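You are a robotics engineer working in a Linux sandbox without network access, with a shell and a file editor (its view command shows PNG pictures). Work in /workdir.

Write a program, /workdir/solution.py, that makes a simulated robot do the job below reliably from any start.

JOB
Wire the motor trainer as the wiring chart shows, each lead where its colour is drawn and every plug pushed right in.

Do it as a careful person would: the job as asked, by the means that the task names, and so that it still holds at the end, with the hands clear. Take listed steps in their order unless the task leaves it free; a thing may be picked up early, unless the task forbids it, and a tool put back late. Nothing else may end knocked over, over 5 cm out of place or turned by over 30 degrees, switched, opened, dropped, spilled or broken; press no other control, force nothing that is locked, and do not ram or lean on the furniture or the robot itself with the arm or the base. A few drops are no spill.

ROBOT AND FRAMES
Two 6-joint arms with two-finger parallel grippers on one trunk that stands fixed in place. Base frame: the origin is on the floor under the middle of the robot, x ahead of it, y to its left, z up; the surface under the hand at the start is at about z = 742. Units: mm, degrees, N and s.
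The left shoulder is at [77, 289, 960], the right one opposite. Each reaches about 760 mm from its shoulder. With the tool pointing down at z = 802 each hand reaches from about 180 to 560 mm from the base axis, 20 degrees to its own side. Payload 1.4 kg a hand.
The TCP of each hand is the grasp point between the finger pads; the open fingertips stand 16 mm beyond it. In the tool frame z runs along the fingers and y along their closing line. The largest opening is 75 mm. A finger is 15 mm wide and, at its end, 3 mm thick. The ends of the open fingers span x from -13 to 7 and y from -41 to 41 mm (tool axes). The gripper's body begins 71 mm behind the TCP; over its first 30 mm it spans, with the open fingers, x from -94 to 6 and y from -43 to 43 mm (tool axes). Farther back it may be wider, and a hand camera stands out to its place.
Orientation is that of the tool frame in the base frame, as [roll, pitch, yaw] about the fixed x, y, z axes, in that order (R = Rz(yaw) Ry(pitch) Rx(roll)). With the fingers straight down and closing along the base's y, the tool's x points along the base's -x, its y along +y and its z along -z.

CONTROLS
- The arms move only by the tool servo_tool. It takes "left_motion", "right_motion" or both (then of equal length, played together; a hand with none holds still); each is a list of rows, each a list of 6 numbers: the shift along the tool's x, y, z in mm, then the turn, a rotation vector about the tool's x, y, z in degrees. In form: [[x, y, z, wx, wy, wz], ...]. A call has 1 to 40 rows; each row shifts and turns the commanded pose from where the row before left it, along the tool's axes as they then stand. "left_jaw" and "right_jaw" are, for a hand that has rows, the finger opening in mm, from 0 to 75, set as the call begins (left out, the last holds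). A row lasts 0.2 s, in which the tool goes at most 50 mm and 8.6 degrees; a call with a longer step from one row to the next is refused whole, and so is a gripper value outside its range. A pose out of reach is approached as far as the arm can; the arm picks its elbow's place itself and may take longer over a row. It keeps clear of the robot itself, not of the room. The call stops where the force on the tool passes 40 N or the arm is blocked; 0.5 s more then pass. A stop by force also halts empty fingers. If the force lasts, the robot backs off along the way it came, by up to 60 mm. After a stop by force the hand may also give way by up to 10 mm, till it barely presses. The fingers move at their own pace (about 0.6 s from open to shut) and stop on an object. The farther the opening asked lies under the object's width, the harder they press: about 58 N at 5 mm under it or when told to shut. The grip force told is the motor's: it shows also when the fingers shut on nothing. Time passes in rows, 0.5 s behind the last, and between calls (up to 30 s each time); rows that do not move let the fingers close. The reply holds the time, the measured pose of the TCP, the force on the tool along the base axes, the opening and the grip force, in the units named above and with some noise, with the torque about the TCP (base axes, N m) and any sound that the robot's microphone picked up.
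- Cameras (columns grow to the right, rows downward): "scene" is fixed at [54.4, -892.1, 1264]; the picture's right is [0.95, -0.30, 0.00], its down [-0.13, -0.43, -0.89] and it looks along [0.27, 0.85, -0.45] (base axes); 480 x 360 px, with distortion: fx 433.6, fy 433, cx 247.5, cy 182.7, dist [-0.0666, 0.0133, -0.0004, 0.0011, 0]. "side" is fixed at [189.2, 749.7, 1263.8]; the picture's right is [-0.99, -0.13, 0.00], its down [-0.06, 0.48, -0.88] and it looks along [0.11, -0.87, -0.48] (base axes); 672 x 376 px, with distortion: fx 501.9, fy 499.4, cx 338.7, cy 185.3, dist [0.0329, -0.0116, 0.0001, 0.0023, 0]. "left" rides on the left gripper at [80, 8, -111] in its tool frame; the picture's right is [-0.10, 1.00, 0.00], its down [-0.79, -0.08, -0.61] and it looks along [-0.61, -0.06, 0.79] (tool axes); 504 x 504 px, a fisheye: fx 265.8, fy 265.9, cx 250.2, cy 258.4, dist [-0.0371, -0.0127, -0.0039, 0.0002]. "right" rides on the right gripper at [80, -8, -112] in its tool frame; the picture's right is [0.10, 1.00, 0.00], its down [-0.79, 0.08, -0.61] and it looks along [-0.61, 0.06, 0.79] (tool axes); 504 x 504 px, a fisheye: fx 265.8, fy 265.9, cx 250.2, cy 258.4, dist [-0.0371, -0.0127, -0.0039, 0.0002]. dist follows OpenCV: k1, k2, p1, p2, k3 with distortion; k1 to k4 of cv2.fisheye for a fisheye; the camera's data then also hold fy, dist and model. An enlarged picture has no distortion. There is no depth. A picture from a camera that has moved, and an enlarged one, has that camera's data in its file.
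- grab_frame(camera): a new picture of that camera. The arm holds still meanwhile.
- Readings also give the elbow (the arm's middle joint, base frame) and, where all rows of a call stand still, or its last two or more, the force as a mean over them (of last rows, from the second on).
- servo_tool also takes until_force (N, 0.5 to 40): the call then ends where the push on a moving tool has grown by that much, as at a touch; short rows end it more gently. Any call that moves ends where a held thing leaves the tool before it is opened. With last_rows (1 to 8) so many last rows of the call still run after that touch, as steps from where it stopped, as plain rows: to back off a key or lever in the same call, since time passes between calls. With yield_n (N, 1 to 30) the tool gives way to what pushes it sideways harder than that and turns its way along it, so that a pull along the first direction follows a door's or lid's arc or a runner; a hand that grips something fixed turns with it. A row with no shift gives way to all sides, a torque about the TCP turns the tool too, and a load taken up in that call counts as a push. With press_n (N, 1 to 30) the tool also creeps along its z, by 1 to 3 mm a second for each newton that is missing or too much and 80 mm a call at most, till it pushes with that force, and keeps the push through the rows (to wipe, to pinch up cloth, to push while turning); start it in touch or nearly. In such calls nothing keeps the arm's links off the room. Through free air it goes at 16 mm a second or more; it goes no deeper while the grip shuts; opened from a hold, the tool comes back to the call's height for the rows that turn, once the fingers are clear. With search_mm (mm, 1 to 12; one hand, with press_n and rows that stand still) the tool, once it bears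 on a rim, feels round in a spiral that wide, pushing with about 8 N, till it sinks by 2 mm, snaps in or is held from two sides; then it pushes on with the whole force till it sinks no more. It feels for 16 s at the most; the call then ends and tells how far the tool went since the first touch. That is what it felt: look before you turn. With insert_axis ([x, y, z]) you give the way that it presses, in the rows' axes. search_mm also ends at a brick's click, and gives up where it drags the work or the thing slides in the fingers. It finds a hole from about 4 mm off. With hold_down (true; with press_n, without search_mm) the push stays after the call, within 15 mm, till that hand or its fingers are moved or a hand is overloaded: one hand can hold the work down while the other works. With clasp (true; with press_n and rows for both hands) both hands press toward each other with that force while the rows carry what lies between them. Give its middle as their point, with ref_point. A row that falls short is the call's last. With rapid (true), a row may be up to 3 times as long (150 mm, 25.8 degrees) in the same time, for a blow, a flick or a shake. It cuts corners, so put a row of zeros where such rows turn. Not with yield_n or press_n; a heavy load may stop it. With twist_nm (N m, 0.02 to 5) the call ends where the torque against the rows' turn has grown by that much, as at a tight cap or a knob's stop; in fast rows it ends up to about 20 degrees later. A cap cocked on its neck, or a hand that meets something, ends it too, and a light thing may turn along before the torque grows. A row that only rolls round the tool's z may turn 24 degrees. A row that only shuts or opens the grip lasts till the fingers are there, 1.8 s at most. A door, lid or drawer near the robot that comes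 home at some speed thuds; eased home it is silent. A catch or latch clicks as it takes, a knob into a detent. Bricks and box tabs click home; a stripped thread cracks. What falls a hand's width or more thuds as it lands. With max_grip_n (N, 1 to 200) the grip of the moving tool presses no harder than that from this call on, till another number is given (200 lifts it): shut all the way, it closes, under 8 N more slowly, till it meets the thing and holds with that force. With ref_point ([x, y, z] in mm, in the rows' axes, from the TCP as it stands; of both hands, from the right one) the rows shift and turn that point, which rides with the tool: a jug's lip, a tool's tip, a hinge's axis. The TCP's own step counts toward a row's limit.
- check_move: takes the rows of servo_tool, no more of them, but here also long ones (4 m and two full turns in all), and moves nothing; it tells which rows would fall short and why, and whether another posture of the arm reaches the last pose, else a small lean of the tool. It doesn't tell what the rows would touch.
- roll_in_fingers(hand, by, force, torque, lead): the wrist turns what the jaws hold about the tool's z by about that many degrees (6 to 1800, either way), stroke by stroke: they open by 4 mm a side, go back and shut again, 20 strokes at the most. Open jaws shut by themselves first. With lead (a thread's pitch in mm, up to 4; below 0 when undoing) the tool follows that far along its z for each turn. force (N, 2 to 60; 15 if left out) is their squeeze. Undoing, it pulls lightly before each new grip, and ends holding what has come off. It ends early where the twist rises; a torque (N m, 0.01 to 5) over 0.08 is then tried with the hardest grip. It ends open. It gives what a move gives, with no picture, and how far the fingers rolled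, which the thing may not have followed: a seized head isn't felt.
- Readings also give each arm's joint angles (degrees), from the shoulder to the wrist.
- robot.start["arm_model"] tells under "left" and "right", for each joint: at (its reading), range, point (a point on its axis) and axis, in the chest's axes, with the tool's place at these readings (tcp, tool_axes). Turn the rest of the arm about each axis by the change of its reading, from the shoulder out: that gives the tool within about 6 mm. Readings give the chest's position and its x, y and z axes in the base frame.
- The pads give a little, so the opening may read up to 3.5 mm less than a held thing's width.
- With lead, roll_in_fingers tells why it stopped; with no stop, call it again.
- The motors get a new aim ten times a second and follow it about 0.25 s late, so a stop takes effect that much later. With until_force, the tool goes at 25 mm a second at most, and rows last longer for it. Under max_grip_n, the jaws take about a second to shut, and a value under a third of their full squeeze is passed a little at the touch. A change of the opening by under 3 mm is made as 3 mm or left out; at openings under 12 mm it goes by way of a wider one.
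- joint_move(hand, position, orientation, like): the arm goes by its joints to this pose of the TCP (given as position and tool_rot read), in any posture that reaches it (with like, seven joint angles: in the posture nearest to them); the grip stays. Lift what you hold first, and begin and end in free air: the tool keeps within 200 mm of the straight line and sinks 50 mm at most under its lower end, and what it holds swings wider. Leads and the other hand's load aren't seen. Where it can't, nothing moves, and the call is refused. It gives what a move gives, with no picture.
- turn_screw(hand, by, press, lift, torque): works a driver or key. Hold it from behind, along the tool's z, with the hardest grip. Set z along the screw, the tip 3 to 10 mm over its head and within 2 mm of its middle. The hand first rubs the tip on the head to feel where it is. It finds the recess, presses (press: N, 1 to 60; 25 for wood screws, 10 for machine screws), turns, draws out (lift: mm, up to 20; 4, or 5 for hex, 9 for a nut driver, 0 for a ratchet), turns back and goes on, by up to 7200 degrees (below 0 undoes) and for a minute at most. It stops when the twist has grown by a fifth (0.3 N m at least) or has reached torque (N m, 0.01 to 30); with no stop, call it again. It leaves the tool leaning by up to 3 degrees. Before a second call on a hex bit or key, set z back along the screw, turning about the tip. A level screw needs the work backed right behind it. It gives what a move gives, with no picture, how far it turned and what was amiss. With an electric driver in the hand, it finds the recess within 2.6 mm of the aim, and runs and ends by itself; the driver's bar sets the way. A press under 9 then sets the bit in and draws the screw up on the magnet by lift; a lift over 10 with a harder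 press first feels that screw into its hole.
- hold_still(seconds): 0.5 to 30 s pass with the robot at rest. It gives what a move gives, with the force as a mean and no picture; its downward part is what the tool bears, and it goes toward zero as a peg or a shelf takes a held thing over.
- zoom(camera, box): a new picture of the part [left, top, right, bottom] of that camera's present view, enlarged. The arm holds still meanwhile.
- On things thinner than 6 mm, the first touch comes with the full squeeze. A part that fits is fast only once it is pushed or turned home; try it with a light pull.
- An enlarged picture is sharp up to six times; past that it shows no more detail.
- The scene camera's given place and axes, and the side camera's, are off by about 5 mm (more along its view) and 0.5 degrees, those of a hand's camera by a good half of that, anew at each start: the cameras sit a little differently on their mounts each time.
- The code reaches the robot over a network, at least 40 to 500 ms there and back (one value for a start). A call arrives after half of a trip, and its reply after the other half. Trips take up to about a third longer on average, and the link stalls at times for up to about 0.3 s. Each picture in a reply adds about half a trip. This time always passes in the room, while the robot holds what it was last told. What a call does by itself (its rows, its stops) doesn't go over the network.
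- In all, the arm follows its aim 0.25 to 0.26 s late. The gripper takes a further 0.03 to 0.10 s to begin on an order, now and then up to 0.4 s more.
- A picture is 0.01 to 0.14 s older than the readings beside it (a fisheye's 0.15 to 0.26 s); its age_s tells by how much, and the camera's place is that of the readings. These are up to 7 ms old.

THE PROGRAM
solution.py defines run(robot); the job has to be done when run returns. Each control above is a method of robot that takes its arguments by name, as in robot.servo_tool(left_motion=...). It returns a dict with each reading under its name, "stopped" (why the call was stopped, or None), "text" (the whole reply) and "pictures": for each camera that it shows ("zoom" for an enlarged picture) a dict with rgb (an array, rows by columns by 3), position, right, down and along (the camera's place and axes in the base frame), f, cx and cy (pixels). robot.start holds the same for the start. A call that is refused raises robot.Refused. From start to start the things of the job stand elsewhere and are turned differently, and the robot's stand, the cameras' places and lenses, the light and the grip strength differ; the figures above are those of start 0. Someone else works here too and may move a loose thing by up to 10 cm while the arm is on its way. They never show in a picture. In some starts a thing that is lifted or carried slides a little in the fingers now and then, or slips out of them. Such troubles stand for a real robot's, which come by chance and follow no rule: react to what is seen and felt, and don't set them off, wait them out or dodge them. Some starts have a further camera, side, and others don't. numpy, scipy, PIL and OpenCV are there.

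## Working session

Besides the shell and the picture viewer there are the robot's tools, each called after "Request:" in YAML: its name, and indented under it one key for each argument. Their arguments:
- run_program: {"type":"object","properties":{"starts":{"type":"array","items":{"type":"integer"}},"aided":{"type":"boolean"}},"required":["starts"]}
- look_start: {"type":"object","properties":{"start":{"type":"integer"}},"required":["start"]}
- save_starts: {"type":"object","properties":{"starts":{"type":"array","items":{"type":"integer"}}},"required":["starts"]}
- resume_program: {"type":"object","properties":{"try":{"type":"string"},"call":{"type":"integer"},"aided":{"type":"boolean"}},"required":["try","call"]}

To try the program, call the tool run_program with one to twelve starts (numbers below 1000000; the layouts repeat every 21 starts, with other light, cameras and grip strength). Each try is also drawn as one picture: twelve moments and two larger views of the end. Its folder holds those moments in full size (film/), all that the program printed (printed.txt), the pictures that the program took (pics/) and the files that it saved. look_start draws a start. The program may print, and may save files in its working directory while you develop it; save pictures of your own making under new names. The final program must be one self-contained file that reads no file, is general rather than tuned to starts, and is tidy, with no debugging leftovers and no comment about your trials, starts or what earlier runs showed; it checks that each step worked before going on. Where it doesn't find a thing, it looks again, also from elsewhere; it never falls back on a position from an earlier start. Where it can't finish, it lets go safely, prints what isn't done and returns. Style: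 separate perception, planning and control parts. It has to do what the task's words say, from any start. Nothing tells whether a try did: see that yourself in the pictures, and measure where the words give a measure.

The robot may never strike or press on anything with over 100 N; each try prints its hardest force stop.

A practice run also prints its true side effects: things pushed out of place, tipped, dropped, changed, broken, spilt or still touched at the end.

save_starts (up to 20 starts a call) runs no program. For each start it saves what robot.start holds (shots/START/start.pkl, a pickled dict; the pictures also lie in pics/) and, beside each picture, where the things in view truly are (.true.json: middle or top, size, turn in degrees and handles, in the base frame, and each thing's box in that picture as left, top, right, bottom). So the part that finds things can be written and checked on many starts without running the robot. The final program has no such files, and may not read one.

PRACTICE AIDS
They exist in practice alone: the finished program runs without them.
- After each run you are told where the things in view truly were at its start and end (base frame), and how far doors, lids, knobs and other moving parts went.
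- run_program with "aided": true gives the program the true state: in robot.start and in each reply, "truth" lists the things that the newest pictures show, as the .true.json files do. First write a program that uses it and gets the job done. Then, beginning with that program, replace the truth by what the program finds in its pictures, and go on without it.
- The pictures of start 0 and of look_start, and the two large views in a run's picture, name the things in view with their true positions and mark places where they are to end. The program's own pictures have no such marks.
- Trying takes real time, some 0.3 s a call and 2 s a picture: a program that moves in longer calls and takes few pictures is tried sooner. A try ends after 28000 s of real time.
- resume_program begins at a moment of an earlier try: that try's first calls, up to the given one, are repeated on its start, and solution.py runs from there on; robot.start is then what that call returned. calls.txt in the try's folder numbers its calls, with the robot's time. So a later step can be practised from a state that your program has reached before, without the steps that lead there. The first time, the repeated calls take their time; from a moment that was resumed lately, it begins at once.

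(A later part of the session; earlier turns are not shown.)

```bash
cd /workdir && cat src/m_arm.py src/y_search.py
```

```text
# ---------------------------------------------------------------------------------------------
# Control: one arm
# ---------------------------------------------------------------------------------------------

class Setback(Exception):
    """A step didn't work out; the job looks again and goes on from what it then sees."""


class Arm:
    """Moves one arm by true poses and takes its pictures."""

    def __init__(self, robot, room, hand):
        self.robot, self.room, self.calibration, self.hand = robot, room, room.calibration, hand
        self.reply = robot.start
        self.command = read_pose(robot.start, hand)
        self.sightings = 0  # pictures in which the panel was made out
        self.greys = []
        self.snapped = False  # whether a plug was heard to snap in

    @property
    def read(self):
        return read_pose(self.reply, self.hand)

    @property
    def pose(self):
        return self.calibration.true(self.hand, self.read)

    @property
    def gap(self):
        return self.reply[self.hand + "_finger_gap"]

    squeeze = property(lambda self: self.reply[self.hand + "_finger_force"])  #dev
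    force = property(lambda self: np.array(self.reply.get(self.hand + "_mean force", self.reply[self.hand + "_force"])))  #dev
    def play(self, commands, jaw=None, **options):
        """Commands a pose for each row; tells whether all of them were played."""
        if jaw is not None:
            options[self.hand + "_jaw"] = jaw
        commands = path(self.hand, [self.command] + [in_range(self.hand, T) for T in commands], 45, 8)
        for first in range(0, len(commands), 40):
            part = [self.command, *commands[first:first + 40]]
            rows = [pose_step(inverse(a) @ b).tolist() for a, b in zip(part, part[1:])]
            try:
                self.reply = self.robot.servo_tool(**{self.hand + "_motion": rows}, **options)
            except self.robot.Refused as refusal:
                raise Setback(f"a move was refused: {refusal}") from refusal
            self.snapped |= "snap" in str(self.reply.get("heard"))
            self.command = part[-1]
            if self.reply["stopped"] or "out of reach" in self.reply["text"]:
                self.command = self.read
                note("STOP", self.hand, self.reply["stopped"], self.force)  #dev
                return False
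        return True

    def go(self, *goals, mm=30, degrees=6, **options):
        legs = [self.command] + [self.calibration.reading_for(self.hand, goal) for goal in goals]
        if not self.play(path(self.hand, legs, mm, degrees), **options):
            raise Setback("the arm met something on its way")

    def descend(self, goal, point, heights):
        """Comes straight down over a goal, and works off the joints' friction on the way."""
        for height in heights:
            wanted = self.calibration.reading_for(self.hand, shifted(goal, height * UP))
            error = apply(wanted, point) - apply(self.read, point)
            note("      desc", height, -error)  #dev
            step = shifted(self.command, error * [0.7, 0.7, 1])
            if norm(error) > 30 or not self.play(blend(self.hand, self.command, step, 6, 3)):
                raise Setback("the arm is held back")

    def grip(self, opening, force=None, rows=4):
        options = {} if force is None else {"max_grip_n": force}
        self.play([self.command] * rows, jaw=opening, **options)

    def picture(self):
        """A new picture; where it shows the panel, it also sharpens the calibration."""
        calibration = self.calibration
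        picture = Picture(self.robot.grab_frame(camera=self.hand)["pictures"][self.hand])
        guess = inverse(calibration.panel) @ calibration.camera(self.hand, picture)
        uncovered = 0.65 - 0.028 * len(self.room.plugged)
        seen = track_panel(picture, guess, uncovered) or track_panel(picture, search_panel(picture, guess))
        picture.fixed = seen is not None and calibration.update(self.hand, picture, *seen)
        if picture.fixed:
            self.sightings += 1
            greys = socket_grey(picture, seen[0])
            note("  grey", len(greys), np.median(greys, 0) if len(greys) else None)  #dev
            if len(greys) >= 8 and len(self.greys) < 8:
                self.greys.append(np.median(greys, 0))
        if self.greys:
            picture.neutral = np.median(self.greys, 0)
        picture.pose = calibration.camera(self.hand, picture)
        if picture.fixed and np.sqrt(np.trace(seen[1][:3, :3])) < 0.8:
            picture.pose = calibration.panel @ seen[0]
        return picture

    def close_up(self, wide, place, radius):
        """An enlarged picture of a place that a picture just taken shows."""
        half = max(42, radius * wide.focal[0] / norm(place - wide.pose[:3, 3]))
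        x, y = np.clip(wide.project(place), half, np.array(wide.rgb.shape[1::-1]) - half)
        box = [int(v) for v in (x - half, y - half, x + half, y + half)]
        picture = Picture(self.robot.zoom(camera=self.hand, box=box)["pictures"]["zoom"], wide.neutral)
        picture.pose = wide.pose @ inverse(wide.read) @ picture.read
        return picture


# ---------------------------------------------------------------------------------------------
# Control: looking round
# ---------------------------------------------------------------------------------------------

class Bench:
    """The two hands, and what they have found out about the things before them."""

    def __init__(self, robot):
        self.calibration = Calibration(robot.start)
        self.room = Room(self.calibration)
        self.hands = {name: Hand(robot, self.room, name) for name in HANDS}
        self.wiring = {}
        self.last_seen = {colour: [] for colour in PLUG_TINTS}

    def use(self, name):
        """A hand to work with, the other one being out of the way."""
        for other in self.hands.values():
            if other.hand != name:
                other.park()
        return self.hands[name]

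    def hands_for(self, place):
        """The hands' names, the one on that side of the trainer first."""
        return sorted(HANDS, key=lambda name: -HANDS[name] * (place[1] - self.calibration.panel[1, 3]))

    def open_sockets(self, colour):
        return [socket for socket in self.wiring[colour] if socket not in self.room.plugged]

    def survey(self):
        for hand in self.hands.values():
            hand.go(parking_pose(hand.hand), jaw=75)
        for name in HANDS:
            self.calibrate(self.use(name))
            if not self.wiring:
                self.study_chart(self.hands[name])
        if not self.wiring:
            raise Setback("the chart can't be read")

    def calibrate(self, hand):
        """Finds the panel, and views it from several sides to learn how the hand truly stands."""
        side = HANDS[hand.hand]
        for x, y in ((430, 30), (380, 60), (480, 0), (400, -30), (350, 90), (500, 90)):
            if not hand.sightings:
                hand.go(viewpoint(self.calibration, hand.hand, np.array([x, y * side, PANEL_Z]), -25 * side, 42, 340))
                hand.picture()
        if not hand.sightings:
            raise Setback("the trainer isn't in view")
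        pictures = []
        for turn, steepness, x in ((0, 30, 30), (-55, 22, 70), (-50, 50, 40), (45, 35, 30)):
            target = apply(self.calibration.panel, [-x * side, -20, 0])
            pictures.append(hand.look(target, facing=outward(hand.hand, target) + turn * side,
                                      steepness=steepness, distance=240))
        pictures = [picture for picture in pictures if picture is not None]
        if pictures:
            self.calibration.move_mount(hand.hand, measure_mount(pictures, self.calibration.mount[hand.hand]))

    def study_chart(self, hand):
        for facing, distance in ((-15, 330), (10, 380), (-30, 360)):
            picture = hand.look(self.room.chart_pose()[:3, 3], facing=facing * HANDS[hand.hand],
                                steepness=68, distance=distance)
            reading = picture and read_chart(picture, self.room.chart_pose())
            if reading:
                self.wiring, self.room.chart = reading
                return

    def scan(self, picture, colour, around, level=TABLE_Z + PLUG_RADIUS):
        """What looks like loose plugs of a colour, if they lie on a level."""
        panel, on_table = self.calibration.panel, level < PANEL_Z
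        corners = np.array(list(itertools.product((-1, 1), (-1, 1), (0, 1))))
        hidden = [np.array(list(itertools.product(*np.transpose(Room.MOUNT))))]
        hidden += [apply(panel, corners * [*(PANEL_HALF + 2), -50])] * on_table
        hidden += [apply(panel, SOCKETS[socket] + corners * [6, 6, 34])
                   for socket, seated in self.room.plugged.items() if seated == colour]
        found = find_lying_plugs(picture, colour, np.r_[around[:2], level], 220, hidden)
        note("  scan", colour, level, [(round(score, 2), plug[:2, 3].round(), round(azimuth(plug[:3, 2]))) for score, plug in found[:4]])  #dev
        return [plug for score, plug in found if score > 0.6][:3]

    def places_to_search(self, colour):
        side = -1 if SOCKETS[self.wiring[colour], 0].mean() < -30 else 1
        spots = [(sign * x, y) for sign in (side, -side)
                 for x, y in ((260, -20), (70, -40), (260, 130), (260, -130), (90, 150), (90, -150), (400, 0))]
        return ([plug[:3, 3] for plug in self.last_seen[colour][:1]]
                + [apply(self.calibration.panel, [x, y, TABLE_Z - PANEL_Z]) for x, y in spots])

    def find_plugs(self, colour, turn):
        """Looks round for the loose plugs of a colour; turn varies the side from which it looks."""
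        for place in self.places_to_search(colour):
            hand = self.use(self.hands_for(place)[0])
            wide = hand.look(place, facing=outward(hand.hand, place) + turn)
            if wide is None:
                continue
            for other in self.wiring:
                if other != colour and self.open_sockets(other):
                    self.last_seen[other] = self.scan(wide, other, place)[:2] or self.last_seen[other]
            plugs = self.identify(hand, wide, colour, place)
            note("  plugs", colour, [(plug[:3, 3].round(), round(azimuth(plug[:3, 2])), round(pitch_of(plug))) for plug in plugs])  #dev
            if plugs:
                self.last_seen[colour] = plugs
                return plugs
        raise Setback(f"no loose {colour} plug is in sight")

    def identify(self, hand, wide, colour, around):
        """The loose plugs in a picture just taken: those on the table, or else one that is off it."""
        plugs, doubtful, eye = [], [], wide.pose[:3, 3]
        for rough in self.scan(wide, colour, around):
            if len(plugs) < len(self.open_sockets(colour)):
                close = hand.close_up(wide, rough[:3, 3], 40)
                fit = refine_lying_plug(close, rough, colour)
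                plugs.append(fit.plug) if fit.body > 0.8 else doubtful.append((close, rough))
        if plugs:
            return plugs
        for level in (PANEL_Z + 8, PANEL_Z + 55):
            for rough in self.scan(wide, colour, around, level):
                if all(unit(rough[:3, 3] - eye) @ unit(other[:3, 3] - eye) < cos(4) for _, other in doubtful):
                    doubtful.append((hand.close_up(wide, rough[:3, 3], 40), rough))
        fits = [(refine_free_plug(close, rough, colour), close) for close, rough in doubtful]
        fits = [(fit, close) for fit, close in fits if fit.body > 0.45 and self.room.is_free(fit.plug[:3, 3])]
        for fit, close in sorted(fits, key=lambda pair: -pair[0].body)[:2]:
            fit = self.look_again(hand, fit, close, colour)
            if fit.body > 0.5 and self.room.is_free(fit.plug[:3, 3]):
                return [fit.plug]
        return []

    def look_again(self, hand, fit, close, colour):
        """Views a doubtful plug from another side, and fits it to both pictures."""
        place = fit.plug[:3, 3]
        facing = min(azimuth(place - close.pose[:3, 3]) + np.array([-70, 70]),
                     key=lambda facing: abs(wrap(facing - outward(hand.hand, place))))
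        wide = hand.look(place, facing=facing, steepness=40, distance=230)
        if wide is None:
            return fit
        second = hand.close_up(wide, place, 45)
        other = refine_free_plug(second, fit.plug, colour)
        joint = join_views([close, second], [fit, other], colour)
        note("FREE", colour, [(f.plug[:3, 3].round(), round(azimuth(f.plug[:3, 2])), round(pitch_of(f.plug)), round(f.body, 2)) for f in (fit, other, joint)])  #dev
        return joint if other.body > 0.45 or fit.body < 0.75 else fit

    def review(self):
        """Looks at every seated plug again; gives the rise of those not home, or None for one that is gone."""
        views = {socket: [] for socket in self.room.plugged}
        for name, turn in (("right", 0), ("left", 0), ("left", -60), ("right", -60), ("right", 40), ("left", 40)):
            sockets = [socket for socket in views if SOCKETS[socket, 0] * HANDS[name] < 0]
            if not sockets:
                continue
            hand, target = self.use(name), apply(self.calibration.panel, SOCKETS[sockets].mean(0))
            wide = hand.look(target, facing=outward(name, target) + turn * HANDS[name], steepness=42, distance=260)
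            for socket in sockets if wide and wide.fixed else []:
                rise, shows = hand.inspect(wide, socket, self.room.plugged[socket])
                views[socket].append((rise, shows))
                if rise is not None and rise < HOME_TOLERANCE:
                    del views[socket]
        note("REVIEW", views)  #dev
        faults = {}
        for socket, seen in views.items():
            rises = [rise for rise, _ in seen if rise is not None]
            if rises or (len(seen) > 1 and not any(shows for _, shows in seen)):
                faults[socket] = min(rises, default=None)
        return faults
```

```bash
cd /workdir && cat src/d_plugs.py
```

```text
# ---------------------------------------------------------------------------------------------
# Perception: plugs. A plug's frame lies in the middle of its body, with z toward the pin's tip.
# ---------------------------------------------------------------------------------------------

TIP = np.array([0.0, 0.0, 31.0])
BODY_PROFILE = np.array([(15, 5.6), (14.5, 6.08), (-14, 6.08), (-15, 5.05)])  # z, radius
PIN_PROFILE = np.array([(31, 1.0), (30, 2.0), (15, 2.0)])
RING = np.array([heading(a) for a in np.arange(0, 360, 7.5)])

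# Shares of red, green and blue once the grey sockets are balanced to neutral.
PLUG_TINTS = {"red": (0.62, 0.20, 0.18), "black": (0.34, 0.335, 0.325), "yellow": (0.48, 0.40, 0.12),
              "green": (0.23, 0.50, 0.27), "blue": (0.18, 0.29, 0.53), "orange": (0.56, 0.305, 0.135)}
GREY_SOCKETS = [2, 3, 5, 7, 8, 9, 10, 11]


def socket_grey(picture, camera):
    """The colours that a picture shows on the grey sockets."""
    spots = np.array([SOCKETS[s] + 6 * heading(a) for s in GREY_SOCKETS for a in range(0, 360, 45)])
    pixels = picture.project(spots, camera)
    return sample(picture.rgb, pixels)[picture.shows(pixels) & clear_of_fingers(apply(inverse(camera), spots))]


def likeness(balanced, colour):
    """From 0 to 1, how much each pixel looks like a lead of that colour."""
    balanced = np.nan_to_num(balanced)
    light = balanced.sum(-1)
    off = norm(balanced / (light[..., None] + 0.01) - PLUG_TINTS[colour])
    if colour == "black":
        return np.clip((0.06 - off) / 0.025, 0, 1) * np.clip((1.9 - light) / 0.4, 0, 1)
    alike = np.clip((0.12 - off) / 0.06, 0, 1) * np.clip((light - 0.5) / 0.3, 0, 1)
    for other, tint in PLUG_TINTS.items():
        if other != colour:
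            alike *= off < norm(balanced / (light[..., None] + 0.01) - tint) + 0.01
    return alike


def lying_plug(centre, direction, pitch=0.0):
    return pose(rot_z(direction) @ rot_y(90 + pitch), centre)


def pitch_of(plug): return np.degrees(np.arcsin(-plug[2, 2]))  #dev
def plug_along(centre, axis):
    return lying_plug(centre, azimuth(axis), atan2(-axis[2], norm(axis[:2])))


def plug_templates():
    """For each direction of the pin, weights for maps of thick colour, colour and glint."""
    cells = plane_grid(34, 34, 1.0)
    for direction in np.arange(0, 360, 7.5):
        along, across = cells @ heading(direction), np.abs(cells @ heading(direction + 90))

        def zone(back, front, inner, outer):
            inside = (along >= back) & (along <= front) & (across >= inner) & (across <= outer)
            return np.float32(inside / inside.sum())

        body = zone(-15, 14, 0, 5) - 0.7 * zone(-14, 14, 10, 15) - 0.5 * zone(-32, -23, 0, 9)
        ends = 0.25 * zone(-28, -17, 0, 1.5) - 0.5 * zone(18, 29, 0, 7)
        yield direction, np.dstack([body, ends, 0.3 * zone(18, 28, 0, 1.5)]) / 1.2


PLUG_TEMPLATES = list(plug_templates())


def find_lying_plugs(picture, colour, around, reach, hidden):
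    """Plugs that lie on the level of a point, best first, each with a score of up to about 1.

    hidden lists the corners of convex things that are not to be searched.
    """
    grid = plane_grid(reach, reach, 1.0) + around
    pixels = picture.project(grid)
    usable = np.uint8(picture.shows(pixels) & clear_of_fingers(apply(inverse(picture.pose), grid)))
    eye = picture.pose[:3, 3]
    for corners in hidden:
        shadow = eye + (corners - eye) * ((around[2] - eye[2]) / np.minimum(corners[:, 2:] - eye[2], -20))
        cv2.fillConvexPoly(usable, cv2.convexHull(np.int32(shadow[:, :2] - around[:2] + reach)), 0)
    balanced = np.float32(np.nan_to_num(sample(picture.rgb, pixels)) / picture.neutral)
    alike = np.float32(likeness(cv2.GaussianBlur(balanced, (0, 0), 0.8), colour))
    disc = cv2.getStructuringElement(cv2.MORPH_ELLIPSE, (7, 7))
    thick = cv2.morphologyEx(cv2.blur(alike, (3, 3)), cv2.MORPH_OPEN, disc)
    light = balanced.min(-1)
    glint = np.clip((light - cv2.morphologyEx(light, cv2.MORPH_OPEN, np.ones((9, 9)))) / 0.25, 0, 1)
    maps = np.pad(np.dstack([thick, alike, glint]), ((34, 33), (34, 33), (0, 0)), "edge")
    middles = (cv2.blur(thick, (9, 9)) > 0.6) & (cv2.blur(thick, (31, 31)) < 0.72)
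    middles &= cv2.erode(usable, disc, iterations=2) > 0
    found = []
    for left, top, width, height, _ in cv2.connectedComponentsWithStats(np.uint8(middles))[2][1:]:
        patch = maps[top:top + height + 67, left:left + width + 67]
        scores = np.array([cv2.matchTemplate(patch, template, cv2.TM_CCORR) for _, template in PLUG_TEMPLATES])
        scores *= middles[top:top + height, left:left + width]
        places = grid[top:top + height, left:left + width]
        while scores.max() > 0.5:
            turn, row, column = np.unravel_index(scores.argmax(), scores.shape)
            found.append((float(scores.max()), lying_plug(places[row, column], PLUG_TEMPLATES[turn][0])))
            scores[:, norm(places - places[row, column]) < 22] = 0
    return sorted(found, key=lambda entry: -entry[0])


def outline(picture, plug, profile, spacing):
    """Points along the outline of a turned shape, in the plug's frame, and their normals."""
    points = (profile[:, None, 1:] * RING + profile[:, None, :1] * UP).reshape(-1, 3)
    pixels = picture.project(apply(plug, points))
    hull = cv2.convexHull(np.float32(pixels), returnPoints=False)[:, 0]
    hull = np.r_[hull, hull[0]]
    length = np.r_[0, np.cumsum(norm(np.diff(pixels[hull], axis=0)))]
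    at = np.arange(0, length[-1], spacing)
    edge = unit(np.diff(pixels[hull], axis=0))[np.searchsorted(length, at, "right") - 1]
    return (np.stack([np.interp(at, length, points[hull, i]) for i in range(3)], 1),
            edge[:, ::-1] * [1, -1], np.float32(pixels[hull]))


def plug_edges(picture, plug, colour, reach, rear):
    """Looks across a plug's expected outline, from its tip back to z = rear, for the true one."""
    scale = picture.focal[0] / norm(plug[:3, 3] - picture.pose[:3, 3])
    body, body_normals, hull = outline(picture, plug, BODY_PROFILE, 0.5 * scale)
    pin, pin_normals, _ = outline(picture, plug, PIN_PROFILE, 0.4 * scale)
    keep = body[:, 2] > rear
    shown = np.array([cv2.pointPolygonTest(hull, tuple(pixel), True) < -0.7 * scale
                      for pixel in picture.project(apply(plug, pin))])
    points, normals = np.r_[body[keep], pin[shown]], np.r_[body_normals[keep], pin_normals[shown]]
    on_body = np.arange(len(points)) < keep.sum()
    pixels, step = picture.project(apply(plug, points)), 0.5
    span, pad = max(2.0, reach * scale), max(6, round(1.4 * scale / step))
    across = step * np.arange(-round(span / step) - pad, round(span / step) + pad + 1)
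    smooth = cv2.GaussianBlur(picture.rgb, (0, 0), 1.0) / np.float32(picture.neutral)
    profile = np.nan_to_num(sample(smooth, pixels[:, None] + across[:, None] * normals[:, None]))

    def at(values, offset):
        return values[:, pad + offset:values.shape[1] - pad + offset]

    change = norm(at(profile, 2) - at(profile, -2)) / 0.08
    alike = likeness(profile, colour)
    leaves = np.clip(0.3 + at(alike, -pad) - at(alike, pad), 0, 1)
    strength = np.tanh(change) * np.where(on_body[:, None], leaves, 0.7 - 0.5 * at(alike, -pad))
    rows, last = np.arange(len(points)), change.shape[1] - 2
    near = np.exp(-0.5 * (across[pad:-pad] / span) ** 2)
    best = np.clip((strength * near * (1 + 0.2 * change)).argmax(1), 1, last)
    for _ in range(3):
        best = np.clip(best + np.argmax([change[rows, best + k] for k in (-1, 0, 1)], 0) - 1, 1, last)
    offset = across[pad + best] + step * peak_offset(change, best)
    return points, normals / scale, pixels + offset[:, None] * normals, strength[rows, best], on_body


@dataclass
class Fit:
    """A plug's fitted pose, the share of its outline that was found, and how unlikely it is."""
    plug: np.ndarray
    body: float
    surprise: float


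def fit_plug(pictures, expected, colour, spread, start=None, rear=-16.0, reaches=(2.5, 1.5, 0.8, 0.5, 0.4)):
    """Fits a plug's outline to pictures.

    spread says how far the plug may be from the expected pose: along x, y, z and about x, y.
    """
    x = np.zeros(5) if start is None else pose_step(inverse(expected) @ start)[:5]
    prior = 1 / np.square(spread)
    for reach in reaches:
        edges = [plug_edges(picture, expected @ step_pose(np.r_[x, 0]), colour, reach, rear)
                 for picture in pictures]

        def gaps(x):
            moved = expected @ step_pose(np.r_[x, 0])
            return np.concatenate([((picture.project(apply(moved, points)) - seen) * normals).sum(1)
                                   for picture, (points, normals, seen, _, _) in zip(pictures, edges)])

        weight, on_body = (np.concatenate([edge[i] for edge in edges]) for i in (3, 4))
        for _ in range(4):
            gap = gaps(x)
            trust = weight / (1 + (gap / (0.25 * reach)) ** 2) / (0.6 * reach) ** 2 / len(pictures)
            J = np.array([gaps(x + d) - gap for d in np.eye(5) * 0.01]).T / 0.01
            x = x - np.linalg.solve(J.T * trust @ J + np.diag(prior), J.T @ (trust * gap) + prior * x)
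    found = (np.abs(gaps(x)) < 0.25) & (weight > 0.2)
    plug = expected @ step_pose(np.r_[x, 0])
    show("fit", pictures, plug, edges, found)  #dev
    return Fit(plug, found[on_body].mean(), prior @ x ** 2)


def outline_contrast(picture, alike, plug, rear):
    """How much more a plug's body looks like its colour just inside its outline than outside."""
    scale = picture.focal[0] / norm(plug[:3, 3] - picture.pose[:3, 3])
    points, normals, _ = outline(picture, plug, BODY_PROFILE, scale)
    keep = points[:, 2] > rear
    pixels, step = picture.project(apply(plug, points[keep])), 1.2 * scale * normals[keep]
    return np.nan_to_num(sample(alike, pixels - step) - sample(alike, pixels + step)).mean()


def likeness_map(picture, colour):
    alike = likeness(cv2.GaussianBlur(picture.rgb, (0, 0), 1.0) / picture.neutral, colour)
    return cv2.GaussianBlur(np.float32(alike), (0, 0), 3.0)


def presence(picture, plug, colour):
    """How much of a plug's body shows its colour."""
    spots = [[x, y, z] for x, y in 2.5 * RING[::12, :2] for z in range(-10, 11, 4)]
    return likeness(sample(picture.rgb, picture.project(apply(plug, spots))) / picture.neutral, colour).mean()


def with_pin_first(picture, plug, colour):
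    """A plug's pose, reversed if the colour of the cable shows where the pin should be."""
    pixels = picture.project(apply(plug, np.outer([20, 23, 26, -20, -23, -26], UP)))
    alike = likeness(sample(picture.rgb, pixels) / picture.neutral, colour)
    return plug_along(plug[:3, 3], -plug[:3, 2]) if alike[:3].sum() > alike[3:].sum() + 1 else plug


def refine_lying_plug(picture, rough, colour):
    """Fits a plug found on a level to a close picture; its cable may hold its rear end up."""
    alike, fits = likeness_map(picture, colour), []
    rough = with_pin_first(picture, rough, colour)
    sight = rough[:3, 3] - picture.pose[:3, 3]
    for pitch in (0, 12, 24, 36):
        lift = max(15 * sin(pitch) + PLUG_RADIUS * cos(pitch), 30 * sin(pitch) + 2) - PLUG_RADIUS
        centre = rough[:3, 3] + sight * lift / sight[2]
        plugs = [lying_plug(centre, azimuth(rough[:3, 2]) + turn, pitch) @ pose(np.eye(3), [0, y, z])
                 for turn in (-16, -8, 0, 8, 16) for y in (-2, 0, 2) for z in (-3, 0, 3)]
        plug = max(plugs, key=lambda plug: outline_contrast(picture, alike, plug, -16))
        fits.append(fit_plug([picture], plug, colour, [1.5, 3, 3, 8, 4], reaches=(2, 1.2, 0.8, 0.5)))
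        fits[-1].surprise += pitch / 10
    note("    pitches", [(round(pitch_of(f.plug)), round(f.body, 2)) for f in fits])  #dev
    return max(fits, key=lambda fit: fit.body - fit.surprise / 50)


def refine_free_plug(picture, rough, colour):
    """Fits a plug of any height and slope, given about where it shows in a close picture."""
    alike, eye = likeness_map(picture, colour), picture.pose[:3, 3]
    sight = rough[:3, 3] - eye
    side = unit(np.cross(sight, rough[:3, 2]))
    flat = np.cross(side, unit(sight))

    def plug_at(lean, across, along, turn, depth):
        axis = (flat * cos(turn) + side * sin(turn)) * cos(lean) + unit(sight) * sin(lean)
        return plug_along(eye + (sight + across * side + along * flat) * np.exp(depth), axis)

    fits = []
    for lean in (-54, -36, -15, 15, 36, 54):
        x = np.zeros(4)
        for scale, step in itertools.product((1, 0.6, 0.3), np.diag([2, 3, 9, 0.08])):
            x = max((x + k * scale * step for k in range(-3, 4)),
                    key=lambda x: outline_contrast(picture, alike, plug_at(lean, *x), -16))
        plug = with_pin_first(picture, plug_at(lean, *x), colour)
        fits.append(fit_plug([picture], plug, colour, [15, 15, 8, 12, 12], reaches=(2, 1.2, 0.8, 0.5)))
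    note("    frees", [(round(f.plug[2, 3]), round(pitch_of(f.plug)), round(f.body, 2)) for f in fits])  #dev
    return max(fits, key=lambda fit: fit.body - fit.surprise / 200)


def join_views(pictures, fits, colour):
    """One fit to pictures from different sides, from a fit to each of them."""
    centres = [fit.plug[:3, 3] for fit in fits]
    rays = [unit(centre - picture.pose[:3, 3]) for centre, picture in zip(centres, pictures)]
    across = [1.01 * np.eye(3) - np.outer(ray, ray) for ray in rays]
    centre = np.linalg.solve(sum(across), sum(a @ centre for a, centre in zip(across, centres)))
    return max((fit_plug(pictures, plug_along(centre, fit.plug[:3, 2]), colour, [3, 3, 3, 15, 15],
                         reaches=(3, 2, 1.2, 0.8, 0.5)) for fit in fits), key=lambda fit: fit.body)


PINCH = np.array([2.0, 0.0, 12.0])  # where a plug's axis passes between the pads, in the tool frame
PINCH_BEHIND_MIDDLE = 8.0


def held_plug(swing, slide=0.0):
    """A plug's pose in the tool frame: swung from the fingers' line toward the camera."""
    R = rot_y(swing)
    return pose(R, PINCH + (PINCH_BEHIND_MIDDLE + slide) * R[:, 2])


def swing_of(plug):
    return atan2(plug[0, 2], plug[2, 2])


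def slide_of(plug):
    """How much farther out of the fingers than usual a held plug sits."""
    return -apply(inverse(plug), PINCH)[2] - PINCH_BEHIND_MIDDLE


def end_support(picture, plugs):
    """For each pose of a held plug, how clearly its tip and the rim of its rear face show."""
    smooth = cv2.GaussianBlur(picture.rgb, (0, 0), 1.2)
    rim = BODY_PROFILE[-1, 0] * UP + BODY_PROFILE[-1, 1] * RING[np.arange(-5, 6)]
    support = []
    for plug in plugs:
        pin, normals, _ = outline(picture, plug, PIN_PROFILE, 2.0)
        at_tip = pin[:, 2] >= min(TIP[2] - 1.05, pin[:, 2].max())
        pixels, normals = picture.project(apply(plug, pin[at_tip])), normals[at_tip]
        across, along = (norm(sample(smooth, pixels + 1.5 * d) - sample(smooth, pixels - 1.5 * d))
                         for d in (normals, normals[:, ::-1] * [1, -1]))
        pixels = picture.project(apply(plug, rim))
        bevel, face = (sample(smooth, pixels + [0, d]).sum(-1) for d in (-2, 2))
        support.append([np.tanh(np.maximum(across - along, 0) / 14).mean(),
                        np.tanh((bevel - face) / (bevel + 30) / 0.12).mean()])
    return np.nan_to_num(support)


def find_held_plug(pictures, colour):
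    """The pose of a pin-down plug in the hand and how sure it is, from 0 to 1.

    The pictures are posed in the tool frame. The body's front is found first; the swing about it
    is then told by the plug's two ends, as print or a cable can spoil either of them.
    """
    alike, fits = likeness_map(pictures[-1], colour), []
    for slide in (-9, -4, 1, 6):
        plugs = [shifted(held_plug(swing, slide), [0, y, 0]) for swing in range(-12, 64, 2) for y in (-1, 0, 1)]
        plug = max(plugs, key=lambda plug: outline_contrast(pictures[-1], alike, plug, 2))
        fits.append(fit_plug(pictures, held_plug(swing_of(plug)), colour, [3, 1.5, 3, 3, 15], plug, rear=2))
    fit = max(fits, key=lambda fit: fit.body - fit.surprise / 40)
    front = pose(np.eye(3), [PLUG_RADIUS, 0, BODY_PROFILE[1, 0]])
    for turns in (np.arange(-24, 24, 0.5), np.arange(-3, 3, 0.25)):
        plugs = [fit.plug @ front @ pose(rot_y(turn), np.zeros(3)) @ inverse(front) for turn in turns]
        support = np.max([end_support(picture, plugs) for picture in pictures], 0)
        score = cv2.GaussianBlur(support.sum(1), (1, 5), 1.0)[:, 0]
        best = score.argmax()
        note("    ends", swing_of(fit.plug), "tip", [(round(swing_of(plugs[i]), 1), round(support[i, k], 2)) for k in (0, 1) for i in [support[:, k].argmax()]], "best", swing_of(plugs[best]), support[best])  #dev
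        fit = fit_plug(pictures, plugs[best], colour, [3, 1, 3, 2, 0.2], rear=2, reaches=(0.8, 0.5, 0.4))
    note("    held", swing_of(fit.plug), apply(fit.plug, TIP), apply(inverse(fit.plug), PINCH), fit.body)  #dev
    return fit.plug, min(fit.body, support[best].sum() / 1.5)


HOME_TOLERANCE = 1.8  # of a plug's measured rise


def standing_plug(socket, rise=0.0):
    """A plug's pose in the panel frame, short of home by rise."""
    return pose(rot_x(180), SOCKETS[socket] + (TIP[2] - PIN_LENGTH + rise) * UP)


def measure_rise(picture, socket, colour):
    """How far a plug stands out of its socket, in a picture posed in the panel frame, or None."""
    alike = likeness_map(picture, colour)
    plug = max((standing_plug(socket, rise) for rise in np.arange(0, 14, 1.0)),
               key=lambda plug: outline_contrast(picture, alike, plug, -16))
    fit = fit_plug([picture], plug, colour, [0.2, 0.2, 3, 1, 1], reaches=(1.5, 0.8, 0.5))
    rise = fit.plug[2, 3] - standing_plug(socket)[2, 3]
    note("    rise", socket, colour, rise, fit.body, presence(picture, fit.plug, colour))  #dev
    return rise if fit.body > 0.4 and presence(picture, fit.plug, colour) > 0.4 else None
```

```bash
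cd /workdir && cat src/a_geometry.py; cat sm gs | head -120
```

```text
"""Wires the motor trainer as its chart shows.

Each plug is pinched near its rear end, swung pin-down in a light grip against a wall of the
trainer, lined up over its socket by the hand's camera and pushed in until it snaps home.

Units are mm, degrees and N. Poses are 4 x 4 matrices. The panel frame lies in the middle of
the trainer's top: x to the right, y away from the robot, z up.
"""
import contextlib
import copy
import functools
import itertools
from dataclasses import dataclass

import cv2
import numpy as np
from scipy.optimize import least_squares, linear_sum_assignment
from scipy.spatial.transform import Rotation

# ---------------------------------------------------------------------------------------------
# Dimensions of the things
# ---------------------------------------------------------------------------------------------

TABLE_Z = 742.0
PANEL_Z = 792.0
PANEL_HALF = np.array([145.0, 99.0])
SOCKET_NAMES = ["+12 V", "0 V", "controller SPEED", "controller DIR", "V+", "OUT 1",
                "GND", "OUT 2", "driver SPEED", "driver DIR", "M 1", "M 2"]
SOCKETS = np.array([[-119, 34, 0], [-79, 34, 0], [-119, -58, 0], [-79, -58, 0],
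                    [-23, 46, 0], [23, 46, 0], [-23, 2, 0], [23, 2, 0],
                    [-23, -58, 0], [23, -58, 0], [79, -58, 0], [119, -58, 0]], float)
SOCKET_RADIUS = 9.0
PRINTED_FRAMES = np.array([[-138.82, -59.16, 1.18, 90.82], [-138.82, -59.16, -91.78, -6.19],
                           [-45.82, 47.82, -90.78, 90.82], [60.19, 137.82, -90.78, 90.82]])

PIN_LENGTH = 16.0
PLUG_RADIUS = 6.0

UP = np.array([0.0, 0.0, 1.0])


# ---------------------------------------------------------------------------------------------
# Geometry
# ---------------------------------------------------------------------------------------------

def norm(v):
    return np.linalg.norm(v, axis=-1)


def unit(v):
    v = np.asarray(v, float)
    return v / (norm(v)[..., None] + 1e-12)


def sin(angle):
    return np.sin(np.radians(angle))


def cos(angle):
    return np.cos(np.radians(angle))


def atan2(y, x):
    return np.degrees(np.arctan2(y, x))


def wrap(angle):
    return (angle + 180) % 360 - 180


def azimuth(v):
    return atan2(v[1], v[0])


def heading(angle):
    return np.array([cos(angle), sin(angle), 0.0])


def rot_x(angle):
    c, s = cos(angle), sin(angle)
    return np.array([[1, 0, 0], [0, c, -s], [0, s, c]])


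def rot_y(angle):
    c, s = cos(angle), sin(angle)
    return np.array([[c, 0, s], [0, 1, 0], [-s, 0, c]])


def rot_z(angle):
    c, s = cos(angle), sin(angle)
    return np.array([[c, -s, 0], [s, c, 0], [0, 0, 1]])


def rot(vector):
    return cv2.Rodrigues(np.radians(np.asarray(vector, float)))[0]


def rot_vector(R):
    return Rotation.from_matrix(R).as_rotvec(degrees=True)


def pose(R, p):
    T = np.eye(4)
    T[:3, :3], T[:3, 3] = R, p
    return T


def inverse(T):
    return pose(T[:3, :3].T, -T[:3, :3].T @ T[:3, 3])


def apply(T, points):
    return np.asarray(points, float) @ T[:3, :3].T + T[:3, 3]


def shifted(T, shift):
    return pose(T[:3, :3], T[:3, 3] + shift)


def step_pose(step):
    """The pose that a shift and a rotation vector stand for."""
    return pose(rot(step[3:6]), step[:3])


def pose_step(T):
    return np.r_[T[:3, 3], rot_vector(T[:3, :3])]


# ---------------------------------------------------------------------------------------------
# The arms' kinematics
# ---------------------------------------------------------------------------------------------

HANDS = {"left": 1, "right": -1}
UPPER_ARM, FOREARM, WRIST_LINK, ELBOW_OFFSET = 264.0, 252.2, 73.8, 13.77
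WRIST_TO_TCP = np.array([44.0, 0.0, 166.4])
JOINT_MIN = np.array([-148.0, -88.0, 25.0, -88.0, 2.0, -118.0])
JOINT_MAX = np.array([173.0, 118.0, 175.0, 88.0, 178.0, 118.0])
JOINT_STIFFNESS = np.array([80.0, 80.0, 80.0, 10.0, 10.0, 10.0])  # N m / rad


def shoulder(hand):
    return np.array([60.0, 300.0 * HANDS[hand], 960.0])


def chain(hand, q):
    """The tool's pose, and a point on and the direction of each joint's axis."""
    s = HANDS[hand]
    R1 = rot_z(-s * q[0])
    p2 = shoulder(hand) + 20 * R1[:, 0]
    p3 = p2 + UPPER_ARM * (R1 @ rot_y(q[1]))[:, 2]
    p4 = p3 + FOREARM * (R1 @ rot_y(q[1] + q[2] - ELBOW_OFFSET))[:, 2]
    R4 = R1 @ rot_y(q[1] + q[2] + q[3])
    p5 = p4 + WRIST_LINK * R4[:, 2]
    R5 = R4 @ rot_x(-s * (q[4] - 90))
    R6 = R5 @ rot_z(-s * q[5])
    points = np.array([shoulder(hand), p2, p3, p4, p5, p5])
    axes = np.array([-s * UP, R1[:, 1], R1[:, 1], R1[:, 1], -s * R4[:, 0], -s * R5[:, 2]])
    return pose(R6, p5 + R6 @ WRIST_TO_TCP), points, axes


def forward(hand, q):
    return chain(hand, q)[0]


def joints_for(hand, T):
    """Joint angles for a pose of the tool; out of reach, those of the stretched arm."""
    s, R = HANDS[hand], T[:3, :3]
    wrist = T[:3, 3] - R @ WRIST_TO_TCP - shoulder(hand)
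    swing = azimuth(wrist)
    M = rot_z(-swing) @ R
    pitch = atan2(M[0, 2], M[2, 2]) % 360
    lean = np.degrees(np.arcsin(np.clip(-M[1, 2], -1, 1)))
    roll = azimuth((rot_y(pitch) @ rot_x(lean)).T @ M[:, 0])
    r = norm(wrist[:2]) - 20 - WRIST_LINK * sin(pitch)
    z = wrist[2] - WRIST_LINK * cos(pitch)
    c = (r * r + z * z - UPPER_ARM ** 2 - FOREARM ** 2) / (2 * UPPER_ARM * FOREARM)
    elbow = np.degrees(np.arccos(np.clip(c, -1, 1)))
    lift = atan2(r, z) - atan2(FOREARM * sin(elbow), UPPER_ARM + FOREARM * cos(elbow))
    elbow += ELBOW_OFFSET
    return np.array([-s * swing, lift, elbow, pitch - lift - elbow, 90 - s * lean, -s * roll])


def joint_margin(q):
    return min((q - JOINT_MIN).min(), (JOINT_MAX - q).min())


def in_range(hand, T, margin=0.0):
    """A pose as it is, or what becomes of it where the joints' ranges end."""
    q = joints_for(hand, T)
    if joint_margin(q) >= margin:
        return T
    q += max(0.0, JOINT_MIN[2] + margin - q[2]) * np.array([0, -0.5, 1, -0.5, 0, 0])
    return forward(hand, np.clip(q, JOINT_MIN + margin, JOINT_MAX - margin))


def eased(hand, T):
    """A pose at the same place, turned as far as the joints' ranges demand."""
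    for _ in range(6):
        T = pose(in_range(hand, T, 8)[:3, :3], T[:3, 3])
    return T


def joint_give(hand, q, point, force, moment=(0, 0, 0)):
    """How far the soft joints have to be commanded ahead to exert a force at a point, and a moment."""
    T, points, axes = chain(hand, q)
    torque = np.cross(axes, apply(T, point) - points) @ force / 1000 + axes @ moment
    return np.degrees(torque / JOINT_STIFFNESS)


def hand_pose(place, facing, tilt=0.0, roll=0.0, point=(0, 0, 0)):
    """The pose that brings a point of the tool to a place.

    The hand faces the way that its camera looks, and tilt leans the fingers that way.
    """
    R = rot_z(facing) @ rot_y(180 - tilt) @ rot_x(roll)
    return pose(R, place - R @ np.asarray(point, float))


def read_pose(reply, hand):
    R = Rotation.from_euler("xyz", reply[hand + "_tool_rot"], degrees=True).as_matrix()
    return pose(R, reply[hand + "_position"])
#!/usr/bin/env python3
# sm RUN [maxevents]: digest of each start of a run
import sys,glob,re,os
M=int(sys.argv[2]) if len(sys.argv)>2 else 12
for d in sorted(glob.glob('/workdir/runs/%s*'%sys.argv[1]),key=lambda d:int(d.split('start')[1])):
    if not os.path.exists(d+'/log.txt'): continue
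    out=[];ev=0;n=0
    for l in open(d+'/log.txt'):
        w=l.split()
        if not w: continue
        s=None
        if w[0].isdigit() and len(w)>1:
            k=w[1]
            if k=='==' and w[2]=='plug': s='|%s@%s'%(w[3][:3],w[0])
            elif k=='SEATED': s='S%s%s%s'%(w[3],'' if w[5]=='True' else '!','' if w[7]!='None' and float(w[7])<1.5 else '(%s)'%w[7])+''.join('[T%s]'%x for x in re.findall(r"'T', (-?[\d.]+)",l) if abs(float(x))>0.5)
            elif k=='holds': s='h%d%s'%(round(float(w[2])),'?' if float(w[-1])<0.8 else '')
            elif k=='TEXT': s='<%s TEXT %s>'%(w[0],l.split('(',1)[-1][:50].strip())
            elif k=='MISSED': s='M'
            elif k in('TURN','TOW','REPIVOT','UNPLUG'): s=k
            elif k=='MOVED': s='MOVED%s'%re.sub(r'\s+',' ',l.split('MOVED')[1].strip())
            elif k=='STOP': s='<%s stop %s>'%(w[0],re.sub(r'.*?hand\): ','',l.strip())[:22])
            elif k in('SETBACK','HEARD','REVIEW','END','GIVEUP'):
                t=re.sub(r'\s+',' ',l.strip()).replace('the ','')[:42]; s='<%s>'%t.replace('SETBACK ','!! '); ev+=k=='SETBACK'
                if k=='END' and ev>M: out.append('... '+s)
        elif 'Error' in l or l.startswith('prog.'): out.append('<<%s>>'%l.strip()[:100])
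        if s and ev<=M: out.append(s)
    print('##',os.path.basename(d),' '.join(out))
#!/usr/bin/env python3
# gs RUN : every grasp and what came of it
import sys,glob,re,os
for d in sorted(glob.glob('/workdir/runs/%s*'%sys.argv[1]),key=lambda d:int(d.split('start')[1])):
    if not os.path.exists(d+'/log.txt'): continue
    out=None
    def flush():
        if out and len(out)>1 and (len(sys.argv)<3 or re.search(sys.argv[2],' '.join(out))): print(' '.join(out))
    for l in open(d+'/log.txt'):
        l=re.sub(r'\s+',' ',l.replace('array','')).replace('[ ','[').strip(); w=l.split()
        if len(w)<2 or not w[0].isdigit(): continue
        k=w[1]; N=lambda s:[float(x) for x in re.findall(r'-?\d+\.?\d*',s)]
        if k=='==' and w[2]=='plug': flush(); out=['%s@%s %s%d'%(d.split('start')[1],w[0],w[3][:3],l.count("'%s'"%w[3])+1)]; pl=''
        elif out is None: continue
        elif k=='plugs': pl=l
        elif k=='grasp':
            n=N(l.split('grasp')[1]); p=N(pl.split('plugs')[1]); P=min([p[i:i+5] for i in range(0,len(p),5)],key=lambda q:abs(q[0]-n[0])+abs(q[1]-n[1]))
            out.append('%s(%d,%d,%d a%d p%d) j%d sw%d c%.1f f%d'%(w[2][0],*P,*n[3:7]))
        elif k=='TURN': out.append('TURN')
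        elif k=='down': out.append('dz%.0f'%N(l)[3])
        elif k=='shut': out.append('gap%.1f'%N(l)[4])
        elif k=='holds': out.append('h%d/%d%s'%(round(float(w[2])),round(float(w[4])),'?' if float(w[-1])<0.8 else ''))
        elif k=='MISSED': out.append('M')
        elif k=='SEATED': out.append('S%s%s(%s)'%(w[3],'' if w[5]=='True' else '!',w[7]))
        elif k=='SETBACK': out.append('!!'+' '.join(w[3:7]))
    flush()
```

```bash
cd /workdir && ./gs 032 '!!|\?|M|TURN' | cut -c1-330
```

```text
107@115 bla1 l(417,233,744 a-91 p3) j28 sw-44 c1.1 f-91 dz0 gap10.5 h17/18 M M M S1(0.22)
107@203 bla2 l(457,182,762 a47 p41) j30 sw-48 c1.6 f54 dz-2 gap11.3 h9/22 h9/9 M M S6(-0.57)
107@400 gre2 r(307,-167,751 a-149 p17) j28 sw73 c2.7 f31 dz5 gap10.9 h1/30? h52/30? h52/30? !!plug can't be made
107@442 gre2 r(314,-90,749 a-36 p2) j30 sw-45 c1.6 f-43 dz-0 gap11.3 h9/21 !!arm met something on
107@475 gre2 r(304,-73,754 a-18 p10) j28 sw80 c2.8 f-198 dz-2 gap10.9 h34/26? h34/26? h33/26? S3(-0.84)
107@625 ora1 r(533,-233,749 a76 p1) j28 sw-47 c1.1 f75 dz2 gap10.9 h27/24 M S11(0.56)
108@25 red1 l(347,240,748 a-84 p2) j28 sw-46 c1.1 f-83 dz0 gap10.8 h24/19 M M S0(-0.87)
108@155 bla1 l(430,185,745 a-95 p4) j28 sw-44 c1.1 f-94 dz1 gap10.8 h14/14? h16/14? h17/14? S1(0.19)
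108@331 gre1 r(365,-243,749 a118 p1) j33 sw-53 c3.5 f-256 dz-1 gap11.2 h8/15? h8/15 S9(0.44)
108@379 gre2 r(321,-219,753 a-142 p11) j28 sw79 c2.8 f38 dz-1 gap11.2 h22/12? h22/12 S3(None)
108@424 blu1 r(429,-194,754 a24 p7) j28 sw-46 c1.1 f24 dz0 gap10.8 h21/19? h21/19 M S10(-0.26)
108@480 blu2 r(426,-201,754 a-27 p11) j28 sw-49 c1.2 f-27 dz6 gap10.8 h17/16? h2/16? h11/21 S5(None)
108@538 ora1 r(533,-241,749 a50 p0) j21 sw-47 c3.5 f49 !!arm met something on
108@586 ora2 !!orange plug can't be
108@589 ora2 !!orange plug can't be
108@594 ora2 !!orange plug can't be S5!(-0.11)
108@640 ora2 !!orange plug can't be
108@643 ora2 !!orange plug can't be
108@648 ora2 !!orange plug can't be
108@651 ora2 !!orange plug can't be
111@71 red2 l(334,220,752 a-179 p11) j28 sw79 c2.8 f0 dz-2 gap10.9 h24/20 M S4(0.41)
111@124 bla1 l(406,249,745 a-96 p6) j28 sw-47 c1.1 f-95 dz-1 gap11.2 h23/18? h19/18 S1(0.39)
111@170 bla2 l(483,190,758 a27 p43) j28 sw-23 c1.1 f27 dz-2 gap0.0 !!plug isn't between the
111@187 bla2 l(495,197,752 a14 p16) j30 sw-44 c1.4 f6 dz1 gap11.2 h9/18 h9/9 M S6(-0.02)
111@307 yel2 l(473,223,754 a11 p8) j28 sw-45 c1.1 f11 dz-2 gap10.9 h22/19? h22/19? S8(0.26)
111@395 gre2 TURN dz-3 gap10.9
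111@412 gre2 r(359,-208,749 a149 p-4) j28 sw94 c4.6 f-30 dz-2 gap11.2 h35/25? h42/25? h63/25? !!plug can't be made
111@451 gre2 r(376,-143,751 a129 p4) j33 sw-44 c2.8 f-245 dz-2 gap10.9 h27/25? h27/25 S3(0.82)
111@542 blu2 r(433,-169,755 a-13 p16) j28 sw-43 c1.0 f-12 dz-3 gap10.9 h14/16? h14/16 S5(0.36)
111@587 ora1 r(525,-231,750 a84 p1) j28 sw-47 c1.1 f84 dz-1 gap10.9 h19/20? h20/20? M M M M M M h20/20? h21/20 S11(0.31)
114@29 red1 l(466,125,752 a-96 p8) j28 sw-45 c1.1 f-96 dz-1 gap10.8 h19/21? h19/21? S0(1.15)
114@76 red2 l(420,79,764 a101 p42) j30 sw-39 c2.1 f86 dz-2 gap11.4 !!plug isn't between the
114@106 red2 !!loose red plug is
114@137 red2 !!loose red plug is
114@169 red2 !!loose red plug is
114@201 bla1 !!loose black plug is
114@356 bla2 l(536,92,751 a26 p14) j30 sw-46 c1.4 f18 dz6 gap11.2 h9/27 !!arm met something on
114@392 bla2 !!loose black plug is
114@488 bla2 !!loose black plug is
116@25 red1 l(408,253,749 a-121 p1) j33 sw-53 c3.5 f-105 dz-1 gap11.6 h14/19 h21/22 M S0(1.16)
116@95 red2 l(381,231,752 a169 p-4) j28 sw93 c4.5 f-10 dz-3 gap11.2 h22/27 !!arm met something on
116@241 bla2 l(472,199,750 a40 p12) j28 sw-47 c1.0 f40 dz-1 gap11.2 h-12/23? h17/23 h23/17? M S6(8.86) !!plug isn't between the S6!(1.25)
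116@331 yel1 l(628,223,750 a-117 p1) j36 sw-52 c7.7 f-94 !!plug isn't where it
116@344 yel1 l(629,222,748 a-118 p0) j33 sw93 c8.5 f77 dz1 gap0.0 !!plug isn't between the
116@371 yel1 l(628,221,750 a-116 p-1) j33 sw-64 c8.9 f-101 !!plug isn't where it
116@428 yel2 !!yellow plug can't be
116@487 gre2 r(372,-184,751 a-149 p17) j28 sw73 c2.7 f31 dz3 gap11.2 h40/32? h43/32? h42/32? !!plug can't be made
116@727 ora2 r(490,-194,755 a-32 p19) j28 sw-40 c1.0 f-31 dz-2 gap11.2 h16/22? h16/22? h10/22? !!plug can't be made
119@71 red2 l(342,271,757 a162 p25) j28 sw71 c2.6 f-17 dz1 gap0.0 !!plug isn't between the
119@85 red2 l(329,248,751 a164 p9) j31 sw93 c5.5 f-8 dz-2 gap10.9 h32/20? h32/20 S4(0.37)
119@324 gre1 r(263,-179,749 a100 p3) j28 sw-44 c1.1 f-259 dz-1 gap11.2 h16/19 M S9(0.49)
119@378 gre2 r(335,-114,751 a-139 p10) j28 sw92 c4.8 f41 dz-1 gap10.9 h43/22? h34/22 h34/34 S3(-2.08)
119@517 ora1 r(512,-157,754 a82 p7) j28 sw-40 c1.7 f81 dz-1 gap10.9 h26/20 M S11(-0.09)
119@573 ora2 r(403,-104,754 a-19 p15) j28 sw-45 c1.0 f-18 dz3 gap10.9 h11/16 M S7(10.96) S7!(-0.44)
120@25 red1 l(270,193,748 a-86 p0) j28 sw-47 c1.1 f-85 dz-0 gap10.9 h19/18? h18/18? S0(-0.24)
120@74 red2 l(342,173,753 a171 p12) j28 sw78 c2.8 f-9 dz-2 gap11.2 h14/22? h28/22? S4(0.11)
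120@167 bla2 l(396,137,755 a60 p47) j29 sw-42 c1.5 f67 !!plug isn't where it
120@185 bla2 !!loose black plug is
120@249 bla2 l(392,139,763 a61 p46) j28 sw-19 c1.7 f68 !!plug isn't where it
120@296 bla2 l(392,140,765 a61 p46) j30 sw-38 c2.6 f53 dz-3 gap11.2 h9/21 h9/9 M M M M M M h10/9 S6!(1.41)
120@547 gre2 r(253,-198,753 a-154 p8) j33 sw82 c4.7 f41 dz-0 gap11.2 h-6/20? h-7/20? h43/17? h-15/17? h41/17? h10/17? h0/17? !!plug can't be made
120@687 blu1 r(329,-265,750 a81 p3) j28 sw-45 c1.1 f81 dz-2 gap10.9 h15/15? h15/15? h15/15? S10(0.2)
120@737 blu2 !!blue plug can't be
120@752 blu2 !!blue plug can't be
120@755 blu2 !!blue plug can't be
120@763 blu2 !!blue plug can't be
121@76 red2 l(334,185,753 a179 p13) j28 sw77 c2.8 f-1 dz-1 gap11.0 h28/26 M M S4(0.24)
121@139 bla1 l(408,220,746 a-100 p6) j28 sw-47 c1.1 f-99 dz-2 gap10.8 h16/18 M S1(0.13)
121@195 bla2 l(442,155,761 a62 p42) j28 sw-18 c1.0 f62 dz0 gap0.2 !!plug isn't between the
121@212 bla2 l(455,186,765 a63 p45) j28 sw-15 c1.0 f63 dz-2 gap0.6 !!plug isn't between the
121@233 bla2 l(474,219,760 a68 p40) j28 sw-19 c1.0 f67 dz-2 gap0.0 !!plug isn't between the
121@338 yel2 l(434,169,767 a17 p43) j28 sw-16 c1.0 f17 dz-2 gap0.2 !!plug isn't between the
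121@352 yel2 l(427,163,756 a25 p17) j29 sw-30 c1.9 f32 dz6 gap9.2 !!plug isn't between the
121@558 blu2 r(402,-219,755 a-141 p19) j28 sw82 c3.0 f38 dz-2 gap11.0 h28/17 M S5(-1.69)
122@160 bla2 l(399,228,751 a162 p17) j28 sw73 c2.7 f-18 dz-2 gap11.2 h16/7 M S6(None)
122@374 gre2 r(341,-149,752 a-168 p11) j33 sw78 c4.4 f27 dz1 gap11.2 h-15/23? h-27/23? h-15/23? h-16/23? h-14/24? h-13/24? h-14/24? h-28/24? h-13/25? h-14/25? !!pin doesn't find its
122@467 gre2 TURN !!arm is held back
122@484 gre2 TURN dz-2 gap11.2
122@505 gre2 r(404,-231,753 a-116 p11) j28 sw78 c2.8 f63 dz-2 gap11.2 h32/23 M M M S3(0.51)
122@626 blu2 r(424,-158,759 a-5 p19) j28 sw-40 c1.0 f-5 dz-0 gap11.6 h30/26 M M M S5(0.04)
123@158 bla2 l(399,142,763 a-145 p40) j34 sw80 c5.5 f4 dz-1 gap11.0 h36/28? h-11/28? h-31/30? h-32/30? h-16/31? h-31/31? h-29/25? h-23/25? h-17/26? h-32/26? !!pin doesn't find its
123@257 bla2 !!loose black plug is
123@443 yel2 !!yellow plug can't be
123@446 yel2 !!yellow plug can't be
123@449 yel2 !!yellow plug can't be
123@452 yel2 !!yellow plug can't be
123@501 gre2 r(369,-172,752 a-153 p15) j28 sw74 c2.7 f26 dz-2 gap11.0 h33/28? h38/28 S3(0.35)
123@590 blu2 r(528,-169,752 a173 p9) j28 sw87 c4.3 f-7 dz9 gap0.7 !!plug isn't between the
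123@604 blu2 r(529,-167,750 a-3 p5) j28 sw-49 c1.2 f-2 dz4 gap9.8 !!plug isn't between the
124@25 red1 l(229,164,749 a-86 p1) j28 sw-47 c1.1 f-86 !!arm met something on
124@295 gre1 r(237,-314,752 a92 p7) j30 sw-47 c1.5 f84 !!arm met something on
124@301 gre1 r(236,-312,750 a93 p-4) j28 sw93 c4.5 f-86 !!arm met something on
124@306 gre1 !!arm met something on
124@307 gre1 r(236,-313,750 a91 p4) j30 sw-61 c3.9 f-261 dz-2 gap11.2 h11/16 M S9(0.6)
124@361 gre2 r(270,-259,755 a-45 p22) j30 sw-49 c1.8 f-52 dz-0 gap10.8 h6/11? h6/11 S3(-0.02)
124@448 blu2 !!arm met something on
124@500 ora1 !!orange plug can't be
124@504 ora1 r(404,-291,751 a100 p0) j30 sw-47 c1.6 f-267 dz-1 gap10.8 h20/18 M S11(0.02)
125@68 red2 l(399,98,755 a163 p26) j28 sw64 c2.6 f-16 dz-3 gap0.0 !!plug isn't between the
125@82 red2 l(401,92,751 a159 p-1) j28 sw85 c6.9 f-20 dz1 gap11.0 h30/30 M S4(0.18)
125@370 gre2 r(303,-286,754 a-147 p24) j28 sw66 c2.6 f33 dz0 gap11.0 h26/13? h16/13? h26/13? S3(-0.14)
125@462 blu2 r(362,-268,753 a-40 p19) j32 sw-50 c3.2 f-54 dz-1 gap10.8 h9/16? h9/16 S5(0.01)
```

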